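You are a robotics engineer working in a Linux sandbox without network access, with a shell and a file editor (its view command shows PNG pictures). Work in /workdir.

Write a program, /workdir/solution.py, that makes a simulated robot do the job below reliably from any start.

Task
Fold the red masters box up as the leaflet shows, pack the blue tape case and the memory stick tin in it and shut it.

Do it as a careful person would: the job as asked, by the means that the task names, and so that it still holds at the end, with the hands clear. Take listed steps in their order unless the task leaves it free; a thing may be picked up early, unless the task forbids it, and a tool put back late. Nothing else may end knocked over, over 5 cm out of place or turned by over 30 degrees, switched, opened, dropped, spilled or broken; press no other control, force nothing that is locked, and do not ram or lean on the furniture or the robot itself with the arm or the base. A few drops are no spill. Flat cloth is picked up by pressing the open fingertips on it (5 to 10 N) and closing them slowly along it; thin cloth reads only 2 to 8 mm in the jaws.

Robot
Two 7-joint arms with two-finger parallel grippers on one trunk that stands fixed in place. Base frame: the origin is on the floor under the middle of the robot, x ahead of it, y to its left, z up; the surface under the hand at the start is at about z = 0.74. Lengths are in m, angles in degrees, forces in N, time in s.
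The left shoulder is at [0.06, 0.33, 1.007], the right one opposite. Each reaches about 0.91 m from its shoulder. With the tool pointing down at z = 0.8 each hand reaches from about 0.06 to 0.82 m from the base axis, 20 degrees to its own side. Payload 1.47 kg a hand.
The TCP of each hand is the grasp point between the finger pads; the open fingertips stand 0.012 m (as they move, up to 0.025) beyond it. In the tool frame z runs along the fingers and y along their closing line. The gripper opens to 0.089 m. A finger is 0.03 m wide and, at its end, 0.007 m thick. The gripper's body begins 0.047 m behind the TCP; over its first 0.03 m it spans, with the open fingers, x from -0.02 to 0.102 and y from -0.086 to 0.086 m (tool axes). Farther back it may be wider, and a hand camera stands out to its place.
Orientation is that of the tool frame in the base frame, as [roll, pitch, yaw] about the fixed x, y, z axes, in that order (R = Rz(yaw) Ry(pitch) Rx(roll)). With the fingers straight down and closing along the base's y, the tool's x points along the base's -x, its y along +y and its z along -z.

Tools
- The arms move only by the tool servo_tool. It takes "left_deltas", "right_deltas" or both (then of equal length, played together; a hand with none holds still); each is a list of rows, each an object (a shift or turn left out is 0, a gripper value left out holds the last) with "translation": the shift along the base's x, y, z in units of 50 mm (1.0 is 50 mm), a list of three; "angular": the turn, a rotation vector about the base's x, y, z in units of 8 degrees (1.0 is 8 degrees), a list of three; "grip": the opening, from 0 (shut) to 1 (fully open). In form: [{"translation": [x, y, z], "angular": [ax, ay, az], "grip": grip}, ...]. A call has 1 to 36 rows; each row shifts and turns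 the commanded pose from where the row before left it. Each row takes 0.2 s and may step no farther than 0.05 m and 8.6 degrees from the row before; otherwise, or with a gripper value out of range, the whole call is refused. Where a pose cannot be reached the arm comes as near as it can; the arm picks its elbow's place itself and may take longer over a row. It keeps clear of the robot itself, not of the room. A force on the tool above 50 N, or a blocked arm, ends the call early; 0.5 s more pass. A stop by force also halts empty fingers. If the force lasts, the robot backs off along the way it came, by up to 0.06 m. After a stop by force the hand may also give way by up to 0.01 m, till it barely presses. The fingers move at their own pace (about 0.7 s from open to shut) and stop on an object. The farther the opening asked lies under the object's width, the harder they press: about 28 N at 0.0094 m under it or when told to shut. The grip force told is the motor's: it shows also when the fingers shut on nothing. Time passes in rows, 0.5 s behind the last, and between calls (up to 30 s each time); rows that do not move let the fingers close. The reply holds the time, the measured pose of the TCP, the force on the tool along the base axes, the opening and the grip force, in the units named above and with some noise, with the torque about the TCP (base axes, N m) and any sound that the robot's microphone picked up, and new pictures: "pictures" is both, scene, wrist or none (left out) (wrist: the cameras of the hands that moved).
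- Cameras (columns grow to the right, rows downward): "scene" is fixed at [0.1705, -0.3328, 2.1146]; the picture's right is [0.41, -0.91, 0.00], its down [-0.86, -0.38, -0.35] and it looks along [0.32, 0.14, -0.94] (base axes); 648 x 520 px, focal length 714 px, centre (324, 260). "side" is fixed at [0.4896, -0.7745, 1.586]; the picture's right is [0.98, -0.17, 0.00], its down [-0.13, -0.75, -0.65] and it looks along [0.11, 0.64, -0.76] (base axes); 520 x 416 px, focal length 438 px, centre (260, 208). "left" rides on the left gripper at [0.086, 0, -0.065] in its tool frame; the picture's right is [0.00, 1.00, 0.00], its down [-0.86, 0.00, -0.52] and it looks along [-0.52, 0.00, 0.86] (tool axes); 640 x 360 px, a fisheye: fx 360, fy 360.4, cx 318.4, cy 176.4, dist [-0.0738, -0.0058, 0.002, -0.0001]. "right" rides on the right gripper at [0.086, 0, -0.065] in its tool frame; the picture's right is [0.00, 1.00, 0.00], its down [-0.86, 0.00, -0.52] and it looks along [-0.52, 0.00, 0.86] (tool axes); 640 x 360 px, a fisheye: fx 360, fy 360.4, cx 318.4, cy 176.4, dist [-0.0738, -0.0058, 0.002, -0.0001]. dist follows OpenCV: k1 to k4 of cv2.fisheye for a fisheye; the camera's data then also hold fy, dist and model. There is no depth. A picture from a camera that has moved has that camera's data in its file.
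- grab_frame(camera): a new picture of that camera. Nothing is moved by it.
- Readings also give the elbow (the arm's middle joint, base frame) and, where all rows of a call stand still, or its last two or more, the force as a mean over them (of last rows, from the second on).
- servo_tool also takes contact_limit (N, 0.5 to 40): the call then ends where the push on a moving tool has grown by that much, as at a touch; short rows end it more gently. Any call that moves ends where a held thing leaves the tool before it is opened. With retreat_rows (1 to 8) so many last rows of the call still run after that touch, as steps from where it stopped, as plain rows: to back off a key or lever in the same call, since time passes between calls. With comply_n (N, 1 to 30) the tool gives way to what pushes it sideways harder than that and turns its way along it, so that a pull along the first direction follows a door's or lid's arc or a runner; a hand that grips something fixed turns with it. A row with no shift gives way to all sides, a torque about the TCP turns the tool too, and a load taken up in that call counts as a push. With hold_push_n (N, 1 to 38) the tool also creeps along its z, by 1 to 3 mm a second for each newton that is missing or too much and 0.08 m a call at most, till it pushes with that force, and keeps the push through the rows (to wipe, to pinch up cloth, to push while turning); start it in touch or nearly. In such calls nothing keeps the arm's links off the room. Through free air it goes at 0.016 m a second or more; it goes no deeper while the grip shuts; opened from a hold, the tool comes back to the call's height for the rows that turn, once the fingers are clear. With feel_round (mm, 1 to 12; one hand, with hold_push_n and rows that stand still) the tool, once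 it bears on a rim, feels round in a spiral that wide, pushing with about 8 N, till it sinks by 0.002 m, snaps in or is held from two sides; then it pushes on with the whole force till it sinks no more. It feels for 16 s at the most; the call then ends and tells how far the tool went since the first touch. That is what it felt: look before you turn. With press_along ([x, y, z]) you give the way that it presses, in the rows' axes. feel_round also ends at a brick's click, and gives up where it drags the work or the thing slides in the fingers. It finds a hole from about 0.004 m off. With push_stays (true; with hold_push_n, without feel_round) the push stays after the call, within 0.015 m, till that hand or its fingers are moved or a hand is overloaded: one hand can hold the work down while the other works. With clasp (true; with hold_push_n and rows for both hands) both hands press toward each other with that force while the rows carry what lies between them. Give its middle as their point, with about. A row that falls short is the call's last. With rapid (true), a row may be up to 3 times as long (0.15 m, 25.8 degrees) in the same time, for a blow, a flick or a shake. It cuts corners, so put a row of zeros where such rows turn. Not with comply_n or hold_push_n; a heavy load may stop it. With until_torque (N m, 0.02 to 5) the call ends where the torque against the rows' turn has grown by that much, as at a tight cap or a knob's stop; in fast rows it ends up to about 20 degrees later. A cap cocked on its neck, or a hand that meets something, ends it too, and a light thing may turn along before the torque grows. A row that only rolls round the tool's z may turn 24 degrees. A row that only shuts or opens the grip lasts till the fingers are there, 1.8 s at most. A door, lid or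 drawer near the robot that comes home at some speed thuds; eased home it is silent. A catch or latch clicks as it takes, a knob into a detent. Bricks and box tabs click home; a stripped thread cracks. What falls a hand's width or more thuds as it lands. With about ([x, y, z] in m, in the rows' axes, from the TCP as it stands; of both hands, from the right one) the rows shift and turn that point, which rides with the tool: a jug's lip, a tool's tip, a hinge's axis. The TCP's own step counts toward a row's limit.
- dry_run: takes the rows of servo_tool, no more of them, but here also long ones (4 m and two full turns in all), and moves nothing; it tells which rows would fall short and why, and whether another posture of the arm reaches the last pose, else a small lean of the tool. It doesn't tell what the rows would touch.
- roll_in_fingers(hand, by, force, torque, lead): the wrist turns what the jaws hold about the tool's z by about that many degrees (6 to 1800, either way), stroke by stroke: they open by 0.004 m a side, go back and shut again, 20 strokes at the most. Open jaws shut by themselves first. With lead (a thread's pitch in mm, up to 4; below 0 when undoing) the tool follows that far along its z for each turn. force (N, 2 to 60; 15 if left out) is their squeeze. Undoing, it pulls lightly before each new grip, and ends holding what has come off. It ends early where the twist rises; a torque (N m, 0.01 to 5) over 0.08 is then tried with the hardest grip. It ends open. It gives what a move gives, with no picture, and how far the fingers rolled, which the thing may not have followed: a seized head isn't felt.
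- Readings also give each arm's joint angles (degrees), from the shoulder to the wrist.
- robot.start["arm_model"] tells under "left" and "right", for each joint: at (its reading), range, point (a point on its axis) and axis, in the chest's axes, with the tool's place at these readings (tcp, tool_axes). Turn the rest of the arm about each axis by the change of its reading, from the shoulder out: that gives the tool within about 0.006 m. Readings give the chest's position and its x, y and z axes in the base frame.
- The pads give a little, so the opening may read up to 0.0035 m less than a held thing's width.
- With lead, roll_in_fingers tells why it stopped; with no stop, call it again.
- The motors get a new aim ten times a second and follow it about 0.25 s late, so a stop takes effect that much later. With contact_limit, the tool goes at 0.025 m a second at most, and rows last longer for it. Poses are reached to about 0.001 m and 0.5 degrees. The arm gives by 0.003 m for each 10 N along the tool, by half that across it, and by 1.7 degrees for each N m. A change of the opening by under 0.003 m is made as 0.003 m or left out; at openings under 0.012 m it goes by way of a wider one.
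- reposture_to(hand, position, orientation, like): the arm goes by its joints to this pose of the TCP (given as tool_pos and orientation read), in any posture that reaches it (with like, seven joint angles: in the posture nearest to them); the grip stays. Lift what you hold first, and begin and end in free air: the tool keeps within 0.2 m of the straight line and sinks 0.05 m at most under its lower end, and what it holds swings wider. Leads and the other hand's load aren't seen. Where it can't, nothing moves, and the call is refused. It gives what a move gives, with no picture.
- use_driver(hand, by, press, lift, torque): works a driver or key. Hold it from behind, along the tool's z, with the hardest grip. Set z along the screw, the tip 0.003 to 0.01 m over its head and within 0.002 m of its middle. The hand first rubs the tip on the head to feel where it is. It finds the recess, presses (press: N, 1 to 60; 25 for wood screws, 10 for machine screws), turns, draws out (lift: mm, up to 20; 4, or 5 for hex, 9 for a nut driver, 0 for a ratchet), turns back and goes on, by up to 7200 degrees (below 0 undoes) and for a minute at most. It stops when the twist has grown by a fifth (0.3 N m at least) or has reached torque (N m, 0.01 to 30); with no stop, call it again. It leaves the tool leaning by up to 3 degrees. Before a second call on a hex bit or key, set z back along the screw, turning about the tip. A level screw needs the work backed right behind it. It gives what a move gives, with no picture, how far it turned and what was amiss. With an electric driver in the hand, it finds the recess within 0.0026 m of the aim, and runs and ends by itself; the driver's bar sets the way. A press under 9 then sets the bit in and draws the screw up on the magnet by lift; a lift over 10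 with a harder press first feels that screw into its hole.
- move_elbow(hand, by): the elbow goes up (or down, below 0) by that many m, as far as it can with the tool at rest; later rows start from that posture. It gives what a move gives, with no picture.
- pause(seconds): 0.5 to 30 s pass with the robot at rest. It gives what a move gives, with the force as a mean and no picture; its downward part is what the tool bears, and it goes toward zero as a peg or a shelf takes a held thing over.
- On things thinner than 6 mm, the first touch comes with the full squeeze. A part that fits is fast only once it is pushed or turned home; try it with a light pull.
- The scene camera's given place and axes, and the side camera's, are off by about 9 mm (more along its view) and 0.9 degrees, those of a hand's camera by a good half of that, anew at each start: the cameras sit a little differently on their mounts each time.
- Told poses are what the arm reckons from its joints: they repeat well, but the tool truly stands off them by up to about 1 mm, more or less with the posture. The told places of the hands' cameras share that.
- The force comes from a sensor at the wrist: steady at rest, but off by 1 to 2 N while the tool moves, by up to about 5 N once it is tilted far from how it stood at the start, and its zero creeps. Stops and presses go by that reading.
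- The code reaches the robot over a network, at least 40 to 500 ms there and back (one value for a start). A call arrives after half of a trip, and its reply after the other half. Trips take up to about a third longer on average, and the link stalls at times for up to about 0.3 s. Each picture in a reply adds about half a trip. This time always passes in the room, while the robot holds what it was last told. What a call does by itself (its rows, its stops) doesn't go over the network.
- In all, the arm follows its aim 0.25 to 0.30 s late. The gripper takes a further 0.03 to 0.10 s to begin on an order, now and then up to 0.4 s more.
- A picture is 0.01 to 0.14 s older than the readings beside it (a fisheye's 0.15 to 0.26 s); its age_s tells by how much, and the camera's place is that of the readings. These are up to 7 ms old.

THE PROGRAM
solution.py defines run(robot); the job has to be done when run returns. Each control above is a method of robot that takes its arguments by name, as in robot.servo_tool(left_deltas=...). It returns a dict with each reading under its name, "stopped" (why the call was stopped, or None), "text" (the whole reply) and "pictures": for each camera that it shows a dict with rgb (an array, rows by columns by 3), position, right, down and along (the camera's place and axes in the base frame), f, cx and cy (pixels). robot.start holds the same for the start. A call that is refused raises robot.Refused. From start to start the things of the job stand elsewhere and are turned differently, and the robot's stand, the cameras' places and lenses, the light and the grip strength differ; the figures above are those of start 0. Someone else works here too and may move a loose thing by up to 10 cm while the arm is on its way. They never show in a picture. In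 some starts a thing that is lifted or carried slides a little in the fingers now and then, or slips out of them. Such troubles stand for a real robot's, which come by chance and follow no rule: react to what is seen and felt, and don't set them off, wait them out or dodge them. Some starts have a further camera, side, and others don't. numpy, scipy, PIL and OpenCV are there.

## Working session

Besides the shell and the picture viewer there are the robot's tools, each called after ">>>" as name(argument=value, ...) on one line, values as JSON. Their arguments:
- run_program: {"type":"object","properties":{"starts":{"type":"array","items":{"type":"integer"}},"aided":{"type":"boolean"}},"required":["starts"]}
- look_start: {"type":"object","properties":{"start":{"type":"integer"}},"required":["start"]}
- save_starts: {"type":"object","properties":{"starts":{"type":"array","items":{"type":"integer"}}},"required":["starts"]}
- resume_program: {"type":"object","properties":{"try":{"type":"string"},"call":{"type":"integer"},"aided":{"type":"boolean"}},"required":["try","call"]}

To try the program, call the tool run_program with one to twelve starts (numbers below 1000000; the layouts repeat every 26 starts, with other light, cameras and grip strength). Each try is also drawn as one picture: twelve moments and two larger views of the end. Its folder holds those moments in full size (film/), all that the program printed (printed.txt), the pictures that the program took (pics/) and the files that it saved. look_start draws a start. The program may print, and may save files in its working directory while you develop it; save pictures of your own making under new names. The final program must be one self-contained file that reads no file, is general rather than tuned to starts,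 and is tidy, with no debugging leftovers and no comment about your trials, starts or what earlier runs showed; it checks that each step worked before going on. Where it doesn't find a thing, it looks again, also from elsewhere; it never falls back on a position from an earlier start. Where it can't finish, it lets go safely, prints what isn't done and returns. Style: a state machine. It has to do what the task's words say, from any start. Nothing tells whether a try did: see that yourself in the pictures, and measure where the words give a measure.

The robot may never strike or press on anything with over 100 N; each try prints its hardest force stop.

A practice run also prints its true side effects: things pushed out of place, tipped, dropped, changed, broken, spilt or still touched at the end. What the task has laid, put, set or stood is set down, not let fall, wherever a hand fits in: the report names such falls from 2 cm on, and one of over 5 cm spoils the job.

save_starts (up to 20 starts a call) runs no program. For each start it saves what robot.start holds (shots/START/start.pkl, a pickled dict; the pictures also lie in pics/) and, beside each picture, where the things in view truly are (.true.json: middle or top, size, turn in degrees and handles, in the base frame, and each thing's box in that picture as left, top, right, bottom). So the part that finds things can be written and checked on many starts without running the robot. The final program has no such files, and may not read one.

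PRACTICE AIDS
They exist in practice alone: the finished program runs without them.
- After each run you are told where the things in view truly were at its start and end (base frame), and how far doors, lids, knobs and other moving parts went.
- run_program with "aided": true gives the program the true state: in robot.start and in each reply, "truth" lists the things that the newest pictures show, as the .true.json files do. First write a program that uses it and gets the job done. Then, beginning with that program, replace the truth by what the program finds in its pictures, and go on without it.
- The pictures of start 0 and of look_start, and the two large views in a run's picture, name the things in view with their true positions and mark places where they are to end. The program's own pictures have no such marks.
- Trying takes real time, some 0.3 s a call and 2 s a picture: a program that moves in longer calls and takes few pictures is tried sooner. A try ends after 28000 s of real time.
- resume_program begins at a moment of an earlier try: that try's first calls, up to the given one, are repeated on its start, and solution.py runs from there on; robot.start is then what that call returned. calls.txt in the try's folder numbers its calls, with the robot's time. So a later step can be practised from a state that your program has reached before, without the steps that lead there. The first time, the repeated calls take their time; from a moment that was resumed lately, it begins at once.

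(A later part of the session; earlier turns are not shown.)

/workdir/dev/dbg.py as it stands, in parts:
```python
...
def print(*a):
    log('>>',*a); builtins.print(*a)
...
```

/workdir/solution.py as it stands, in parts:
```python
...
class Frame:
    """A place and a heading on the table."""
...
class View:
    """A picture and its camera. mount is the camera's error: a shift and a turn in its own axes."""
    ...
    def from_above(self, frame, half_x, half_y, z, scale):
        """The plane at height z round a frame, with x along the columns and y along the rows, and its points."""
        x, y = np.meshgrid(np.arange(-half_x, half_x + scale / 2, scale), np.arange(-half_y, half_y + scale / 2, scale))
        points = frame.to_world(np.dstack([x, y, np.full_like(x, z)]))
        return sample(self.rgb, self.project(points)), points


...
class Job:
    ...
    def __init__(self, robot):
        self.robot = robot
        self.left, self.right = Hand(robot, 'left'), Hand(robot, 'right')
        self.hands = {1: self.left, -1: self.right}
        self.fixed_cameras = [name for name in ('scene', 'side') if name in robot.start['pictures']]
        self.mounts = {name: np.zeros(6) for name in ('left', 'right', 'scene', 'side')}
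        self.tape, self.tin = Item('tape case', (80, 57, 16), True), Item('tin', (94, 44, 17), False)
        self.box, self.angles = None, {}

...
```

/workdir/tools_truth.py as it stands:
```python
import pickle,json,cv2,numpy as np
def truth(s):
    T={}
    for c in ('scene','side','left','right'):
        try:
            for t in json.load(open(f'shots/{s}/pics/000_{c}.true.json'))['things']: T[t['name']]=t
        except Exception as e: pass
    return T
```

```bash
cd /workdir; cut -c1-220 runs/064_start25/log.txt | head -120; tail -12 runs/070_start2/calls.txt | cut -c1-300
```

```text
[fold_front] call 213 t=527
  fit measure_box 215 err [-0.8 -0.1] -0.1 249 0.94 | LS=87 RS=86 LF=81 RF=79 LB=80 RB=82
  fit look_beside 221 err [-0.1 -0.4] -0.0 261 0.75 | 
  after raise_front 233 LS=84 RS=82 FW=44 WT=1 IW=1
     crease_wall_top 236 aim [-80.    0.   77.4] at [-80.3   0.6  76.7] w0.0 F [-1.3 -0.9 -0.1]  LS=82 RS=81 LF=88 RF=88 FW=84 WT=4 IW=3
     crease_wall_top 238 aim [-73.   0.  78.] at [-73.7   0.1  77.4] w0.0 F [-1.6 -1.1  0. ]  LF=89 RF=89 FW=89
     crease_wall_top 240 aim [-61.   0.  75.] at [-62.2   0.   74.9] w0.0 F [-2.6 -0.4  2. ]  LF=96 RF=95 FW=91 WT=12 IW=9
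     crease_wall_top 242 aim [-53.   0.  68.] at [-52.9  -0.1  70.4] w0.0 F [-2.5  0.6  4.9]  LF=107 RF=104 FW=92 WT=22 IW=13
     crease_wall_top 244 aim [-47.   0.  59.] at [-45.9  -0.4  61.5] w0.0 F [-0.6  0.3  5.4]  WT=39
     crease_wall_top 246 aim [-45.5   0.   50. ] at [-43.   -0.2  53.7] w0.0 F [0.6 0.5 5.5]  LF=102 RF=101 WT=54
     crease_wall_top 248 aim [-46.   0.  43.] at [-41.9  -0.2  48.1] w0.0 F [ 2.2 -0.7  7.6]  RF=102 FW=92 WT=63 IW=14
     crease_wall_top 250 aim [-51.   0.  39.] at [-47.4  -0.3  43.5] w0.0 F [ 1.6 -0.8  6.2]  LS=86 RS=86 LF=88 RF=89 FW=81 WT=82
     crease_wall_top 252 aim [-61.   0.  38.] at [-55.1  -0.   43.4] w0.0 F [3.4 1.  7.1]  FW=80 WT=84 IW=11
     press 254 at [-54.9  -0.3  39.1] F [ 5.  -0.2 24.2] LS=90 RS=90 WT=95 IW=13
     crease_wall_top 259 aim [-107.    0.   70.] at [-107.    -0.5   69.7] w0.0 F [ 0.  -0.3 -0.1]  LS=87 RS=86 LF=84 RF=84 FW=52 WT=56 IW=2
  after crease_wall_top 260 
     roll_inner_wall 263 aim [-63.3   0.   41.1] at [-63.   -0.   41.5] w39.6 F [-1.5  0.1  0.8]  LS=86 RS=85 LF=91 RF=92 FW=88 WT=70 IW=3
     roll_inner_wall 265 aim [-60.    0.   35.5] at [-58.5   0.2  36.1] w31.4 F [-0.2  0.2  2.9]  LS=88 RS=88 FW=86 WT=87 IW=6
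     roll_inner_wall 267 aim [-60.   0.  28.] at [-58.2  -0.   30.2] w31.4 F [-0.6  0.7  4.8]  LS=90 RS=90 LF=92 RF=91 FW=88 WT=97 IW=10
     roll_inner_wall 269 aim [-61.   0.  12.] at [-58.4  -0.9  15.4] w27.1 F [ 2.2 -0.4  4.7]  LF=90 RF=90 WT=98 IW=46
     roll_inner_wall 272 aim [-63.5   0.   11. ] at [-61.8  -0.8  12.1] w23.8 F [ 3.5 -0.9  3.1]  IW=58
     roll_inner_wall 274 aim [-65.5   0.   14. ] at [-61.2  -0.5  13.3] w20.8 F [ 8.6 -2.2 -0.3]  IW=59
     roll_inner_wall 276 aim [-67.5   0.   18. ] at [-64.   -0.5  14.9] w19.1 F [ 11.1  -2.6 -10.1]  WT=93 IW=65
     roll_inner_wall 278 aim [-69.   0.  21.] at [-66.2  -0.2  16.7] w15.8 F [ 10.9  -2.1 -11.3]  WT=80 IW=86
     roll_inner_wall 280 aim [-70.5   0.   25. ] at [-68.5   0.6  20.5] w10.9 F [  9.6  -2.1 -11.4]  FW=89 WT=70 IW=105
     roll_inner_wall 282 aim [-70.5   0.   12. ] at [-68.5  -0.3  16.3] w11.2 F [-0.4  2.2 12.9]  
     roll_inner_wall 284 aim [-68.   0.  12.] at [-69.1  -0.2  16.3] w9.2 F [-5.2  2.7 15.2]  LS=89 RS=88 WT=71 IW=109
  after roll_inner_wall 287 WT=77 IW=102
   ! 290 heard: click, click
  after press_tabs_home 292 WT=82 IW=97
  fit measure_box 298 err [-1.2 -0.1] -0.0 290 0.98 LS~88 RS~88 | 
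[fetch_tape] call 298 t=668
[fold_back_wall] call 318 t=718
  fit measure_box 321 err [-1.6 -0.2] -0.1 299 0.98 | 
  after crease_back_wall 329 IW=99 BW=20
  fit measure_box 332 err [0.6 0. ] -0.3 240 0.98 BW~21 LID~-2 | IW=97
[fold_wings_and_flap] call 332 t=761
  fit fold_wings_and_flap 337 err [-4.5  0.5] -0.2 214 0.97 floor~18 BW~20 | 
  after lift_edge 353 LW=26
  after overfold 361 LW=92
  after lift_edge 376 RW=26
  after overfold 385 RW=90
  after lift_edge 400 FL=29
  after overfold 410 FL=59
  fit measure_box 416 err [ 0.9 -0.1] -0.4 239 0.98 BW~20 LID~-1 FL~77 LW~91 RW~90 | 
[pack_tape] call 416 t=933
  fit measure_box 418 err [ 0.4 -0.3] -0.3 228 0.95 BW~20 | 
[pack_tin] call 430 t=958
  fit measure_box 432 err [ 0.7 -0. ] -0.4 224 0.97 BW~20 | 
[shut_lid] call 444 t=985
  fit measure_box 446 err [ 0.8 -0.3] -0.4 226 0.95 BW~20 | 
  after swing_lid 462 BW=89 LID=82 FL=-7
  fit measure_box 466 err [0.4 0.7] 0.2 198 0.76 BW~98 LID~88 | LB=86 BW=81 LID=52 FL=-4
>> The box is folded, packed and shut.
END LS=89 RS=89 LF=90 RF=90 LB=86 RB=82 FW=89 WT=82 IW=97 BW=81 LID=52 LW=92 RW=90 FL=-4
calls 469 t 1049.6
56 140.0 s servo_tool
57 141.7 s servo_tool
58 143.2 s servo_tool
59 144.7 s servo_tool
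60 146.3 s servo_tool
61 147.7 s servo_tool
62 149.4 s servo_tool
63 153.3 s servo_tool
64 154.9 s servo_tool
65 156.2 s servo_tool
66 159.7 s servo_tool
67 159.9 s grab_frame
```

View /workdir/runs/070_start2/film/10_153s.png

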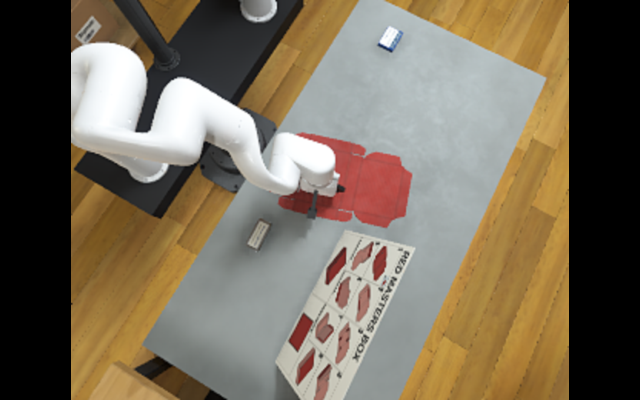

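```bash
cd /workdir; python3 - <<'E'
import sys; sys.path.insert(0,'.')
from tools_truth import truth
import pickle
for n in range(26):
    T=truth(n)
    if n==0: print(type(T), list(T)[:30] if isinstance(T,dict) else T[0])
    d=T if isinstance(T,dict) else {t['name']:t for t in T}
    out=[]
    for k,t in d.items():
        if 'centre' in t and not k.startswith('red masters box '):
            out.append(f"{k[:10]}({t['centre'][0]*1000:.0f},{t['centre'][1]*1000:.0f},{t.get('yaw',0):.0f})")
    print(n,' '.join(out))
E
```

```text
<class 'dict'> ['red masters box', 'blue tape case', 'red masters box inside', 'memory stick tin', 'red masters box left front ear', 'red masters box right front ear', 'red masters box left side', 'red masters box inner wall', 'red masters box wall top', 'red masters box front wall', 'red masters box right side', 'red masters box left back ear', 'red masters box back wall', 'red masters box right back ear', 'red masters box left lid wing', 'red masters box lid']
0 red master(566,4,-74) blue tape (537,216,-83) memory sti(520,-261,-95)
1 red master(535,-55,-92) blue tape (467,139,-84) memory sti(502,-325,-86)
2 red master(554,-94,-73) blue tape (511,87,180) memory sti(479,-353,-87)
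3 red master(501,-103,-117) blue tape (468,130,-83) memory sti(518,-340,-97)
4 red master(550,-74,-75) blue tape (532,156,-87) memory sti(567,-385,-85)
5 red master(489,107,-126) blue tape (499,343,-83) memory sti(429,-163,-77)
6 red master(517,15,-77) blue tape (441,193,11) memory sti(487,-265,-93)
7 red master(506,-22,-113) blue tape (555,181,-90) memory sti(545,-315,-88)
8 red master(547,-1,-67) blue tape (464,195,-87) memory sti(538,-250,-96)
9 red master(532,-59,-95) blue tape (522,158,-91) memory sti(501,-302,-87)
10 red master(633,-98,114) blue tape (489,121,-85) memory sti(541,-359,-83)
11 red master(513,43,-83) blue tape (490,216,-89) memory sti(422,-181,2)
12 red master(571,0,-69) blue tape (472,216,-92) memory sti(512,-231,-163)
13 red master(518,163,-70) blue tape (427,361,-92) memory sti(498,-91,-7)
14 red master(565,-70,-107) blue tape (506,198,-97) memory sti(495,-296,-94) box leafle(769,-470,-83)
15 red master(563,2,-112) blue tape (535,215,-91) memory sti(478,-183,25)
16 red master(577,27,-95) blue tape (510,281,-85) memory sti(530,-184,-98)
17 red master(521,25,-79) blue tape (449,196,-87) memory sti(457,-346,-84)
18 red master(546,42,-95) blue tape (494,263,-93) memory sti(523,-217,-87)
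19 red master(605,-52,-54) blue tape (561,174,-89) memory sti(565,-369,-83)
20 red master(585,59,-93) blue tape (432,218,-84) memory sti(433,-183,43)
21 red master(580,74,-79) blue tape (492,266,-90) memory sti(497,-181,18)
22 red master(524,113,-79) blue tape (506,296,-89) memory sti(523,-189,-89)
23 red master(501,49,-65) blue tape (474,283,141) memory sti(442,-161,-86)
24 red master(505,119,-90) blue tape (460,286,6) memory sti(443,-157,-97)
25 red master(560,-7,-96) blue tape (416,279,-84) memory sti(495,-238,-86) box leafle(776,-380,-74)
```

```bash
cd /workdir; ./B; cat > dev/t5.py <<'E'
import sys,pickle,cv2,numpy as np
sys.path.insert(0,'/workdir')
from solution import *
ims=[]
for n in range(26):
    S=pickle.load(open(f'shots/{n}/start.pkl','rb'))
    v=View(S['pictures']['scene'],np.zeros(6))
    im,pts=v.from_above(Frame(550,0,-90),560,350,0,4)   # columns: -y ; rows: +x
    im=np.ascontiguousarray(im[::-1,:,::-1]).clip(0,255).astype(np.uint8)
    H=im.shape[0]
    for x in (300,350,400,450):
        r=int(H-1-(x-200)/4); cv2.line(im,(0,r),(12,r),(0,255,255),1); cv2.line(im,(268,r),(280,r),(0,255,255),1)
        for c in range(20,270,10): im[r,c]=(0,255,255)
    cv2.putText(im,str(n),(4,14),0,.5,(0,255,0),1); ims.append(im)
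while len(ims)%5: ims.append(ims[0]*0)
cv2.imwrite('v/m.png',np.vstack([np.hstack(ims[i:i+5]) for i in range(0,len(ims),5)]))
E
python3 dev/t5.py
```

```text
(no output)
```

View /workdir/v/m.png

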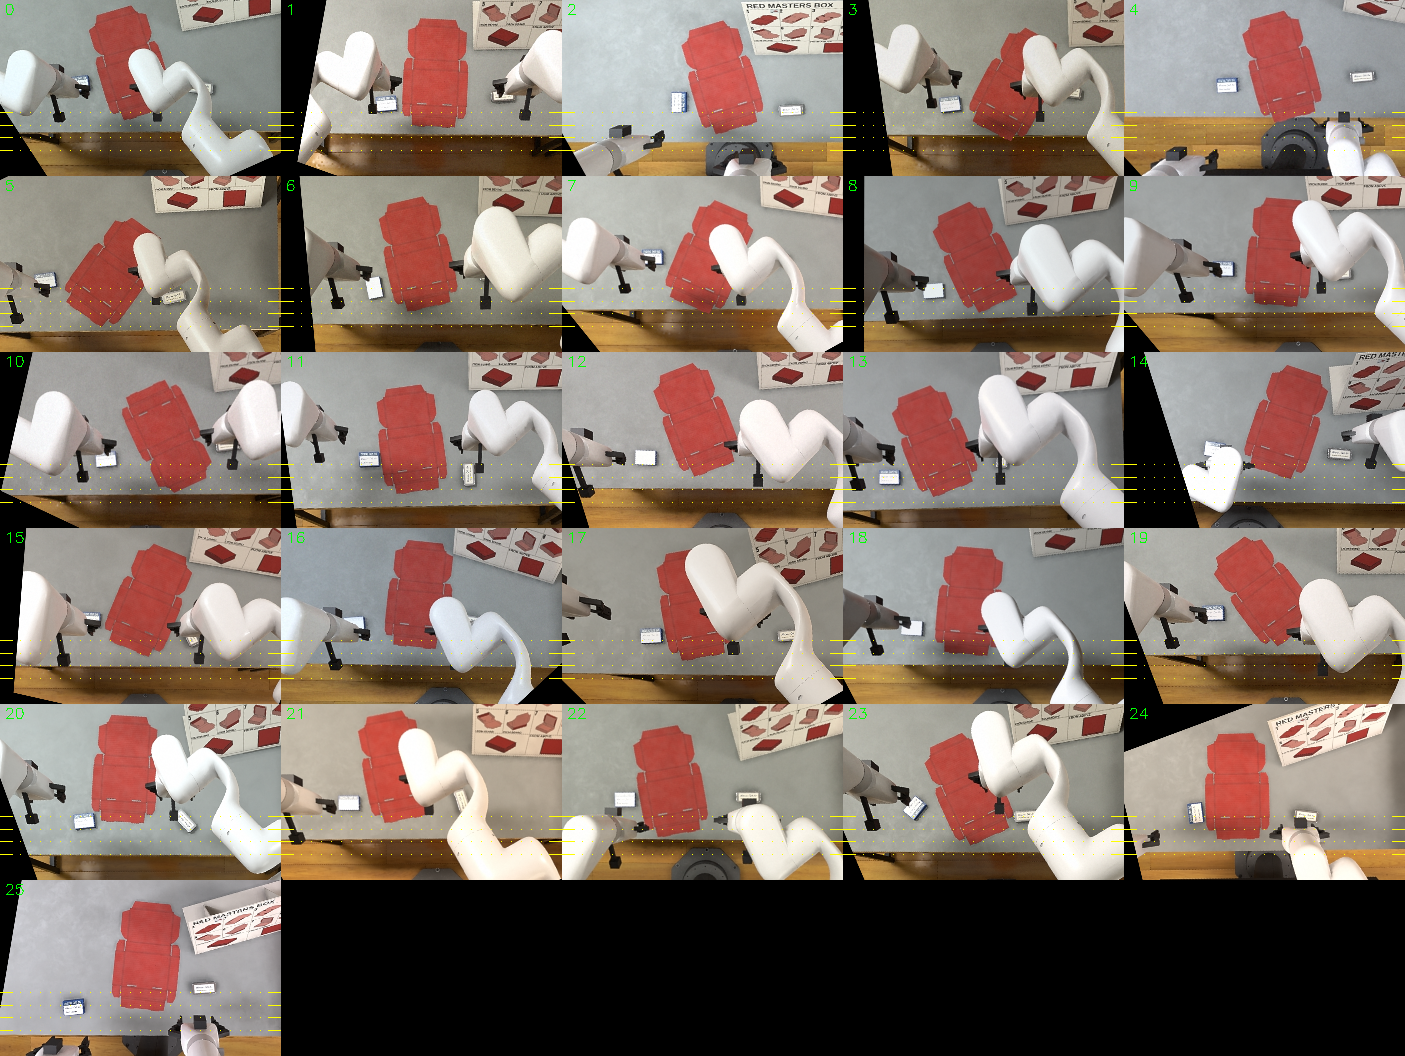

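```bash
cd /workdir; python3 - <<'E'
import sys; sys.path.insert(0,'.')
from tools_truth import truth
T=truth(25)
for k in ('box leaflet','red masters box lid','red masters box lid flap','red masters box inner wall','red masters box inside','red masters box'):
    for n in T:
        if n==k or (k=='box leaflet' and 'leaflet' in n): print(n,T[n])
E
cat runs/069*/printed.txt | cut -c1-400 | head -20; cat runs/069*/log.txt | cut -c1-200 | tail -30; tail -30 runs/069*/solution.py
```

```text
box leaflet {'name': 'box leaflet', 'centre': [0.776, -0.38, 0.873], 'size': [0.42, 0.193, 0.265], 'yaw': -74.0, 'tilt': 0, 'foot_top_z': [0.74, 1.005], 'box': [35, 210, 357, 463]}
red masters box inner wall {'name': 'red masters box inner wall', 'centre': [0.425, 0.006, 0.741], 'handles': [[0.415, 0.007, 0.741]], 'moves': 'turns', 'axis': [0.1, 1.0, 0.0], 'pivot': [0.444, 0.004, 0.741], 'now': 0.0, 'shut_open': [90.0, 0.0], 'box': [435, 7, 588, 88]}
red masters box inside {'name': 'red masters box inside', 'top': [0.562, -0.007, 0.743], 'size': [0.156, 0.106], 'yaw': -96.0}
red masters box {'name': 'red masters box', 'centre': [0.56, -0.007, 0.741], 'size': [0.183, 0.143, 0.003], 'yaw': -96.0, 'tilt': 0, 'foot_top_z': [0.74, 0.743], 'box': [397, 92, 569, 231]}
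The box is folded, packed and shut.
[shut_lid] call 456 t=995
  fit measure_box 458 err [ 0.4 -0.1] -0.4 226 0.97 BW~20 | LS=88 RS=88 LB=80 RB=82 FW=89 WT=82 IW=97 BW=20 LW=91 RW=88 FL=70
     tuck_lid 467 aim [48.2  0.  85. ] at [47.5  0.9 86.6] w58.4 F [ 0.1 -0.2  1.6]  LB=90 RB=90 BW=91 LID=42
     lower_lid 471 aim [48.2 -0.  43.3] at [46.6  0.7 44.9] w58.7 F [-1.1 -0.5  2.7]  LID=72
     tuck_lid 473 aim [-68.9   0.   43.4] at [-69.    0.7  42.5] w0.0 F [-2.8 -1.8 -0.3]  BW=89 FL=109
     lower_lid 475 aim [48.2 -0.  33.4] at [48.4  0.1 38.1] w56.4 F [3.2 1.6 9. ]  RF=90 LB=89 RB=89 BW=85 LID=83 FL=107
     lower_lid 477 aim [48.2 -0.  31.6] at [48.4  0.  37.8] w56.4 F [ 3.9  2.  10.7]  
     lower_lid 479 aim [48.2 -0.  30.1] at [48.3 -0.2 37.4] w56.8 F [ 4.4  2.4 12.2]  
     tuck_lid 482 aim [-144.9    0.    78.4] at [-145.3   -0.4   78.8] w0.0 F [-0.3 -1.6  0.2]  BW=86 LID=90 FL=88
     lower_lid 484 aim [48.2 -0.  21.5] at [46.6 -0.4 26. ] w57.8 F [-1.5  0.3  5.7]  LB=91 RB=91 BW=88 LID=94 FL=86
     tuck_lid 487 aim [58.2 -0.  71.5] at [58.8  0.1 72.8] w56.8 F [-0.2 -0.2 -0.2]  LS=90 RS=90 LB=90 RB=89 LID=96 FL=83
  fit measure_box 491 err [-0.3  2. ] -0.2 151 0.72 BW~88 LID~93 | 
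>> The box is folded, packed and shut.
END LS=90 RS=90 RF=90 LB=90 RB=89 FW=89 WT=82 IW=97 BW=87 LID=96 LW=91 RW=88 FL=83
calls 494 t 1069.2
_run=run
def run(robot):
    global SPY
    global STATES
    SPY=Spy(robot)
    if RESUME:
        SPY.n=RESUME['call']; STATES=STATES[STATES.index(RESUME['state']):]
        robot.start.setdefault('pictures',{})
        _init=Job.__init__
        def init(self,r):
            _init(self,r); fr=lambda f:f and Frame(*f)
            self.box=fr(RESUME['box']); self.angles=RESUME['angles']; self.mounts={k:np.array(v) for k,v in RESUME['mounts'].items()}
            self.tape.frame=fr(RESUME['tape']); self.tin.frame=fr(RESUME['tin']); self.fixed_cameras=RESUME['cams']
        Job.__init__=init
        if 'left_tool_pos' not in robot.start: SPY.start={**robot.start,**SPY.pause(seconds=0.5)}
    try:
        if 'exp' in globals():
            job=Job(SPY); SPY.grab_frame(camera='scene'); log(SPY.changes()); exp(job)
        else: _run(SPY)
    except SystemError: pass
    except Exception: log(traceback.format_exc())
    if SPY.T: SPY.grab_frame(camera='scene'); log('END',' '.join(f"{v[0]}={SPY.T[n]['now']:.0f}" for n,v in SHORT.items() if n in SPY.T))
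    log('calls',SPY.n,'t',SPY.t)
    pickle.dump(KEEP,open('fits.pkl','wb'))

def peek(h,box,tag=''):
    SPY.grab_frame(camera=h.name); log('  ',tag,SPY.n,'at',h.measured(box)[:3],f'w{h.opening():.1f}','F',h.force(box),SPY.changes())
AFTER={'lift_edge','overfold','raise_front','crease_wall_top','roll_inner_wall','press_tabs_home','crease_back_wall'}
PEEK={'tuck_lid','lower_lid'}
RESUME={'call': 456, 'state': 'shut_lid', 'box': (517.2032833500568, -28.62410272334002, 89.5737906901868), 'angles': {('side', 1): 88.25647939762877, ('ear', 1, 1): 83.0, ('ear', 1, -1): 83.0, ('side', -1): 88.21130318078112, ('ear', -1, 1): 83.0, ('ear', -1, -1): 83.0, 'front': 89.0, 'wall top': 85.0, 'inner': 95.0, 'back': 20.488305077020186, 'lid': -0.8183336213395426, ('wing', 1): 90.84202999621093, ('wing', -1): 88.24307949160142, 'flap': 69.95566351250908}, 'mounts': {'left': [-3.1439312090865643, 0.7418752712016083, -1.0092067768646322, -0.21937662019926055, -0.4713167704366928, -0.06787348654446897], 'right': [-0.548518503221557, -0.6386491833643957, 7.523981916672478, -0.1712139856143718, -0.5150170084672661, 0.3092842819337987], 'scene': [0.0, 0.0, 0.0, 0.0, 0.0, 0.0], 'side': [0.0, 0.0, 0.0, 0.0, 0.0, 0.0]}, 'tape': (481.2921205898099, -22.33731469961508, 89.54052558926278), 'tin': (557.2468087763456, -22.92181621403823, 89.5737906901868), 'cams': ['scene', 'side']}
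```

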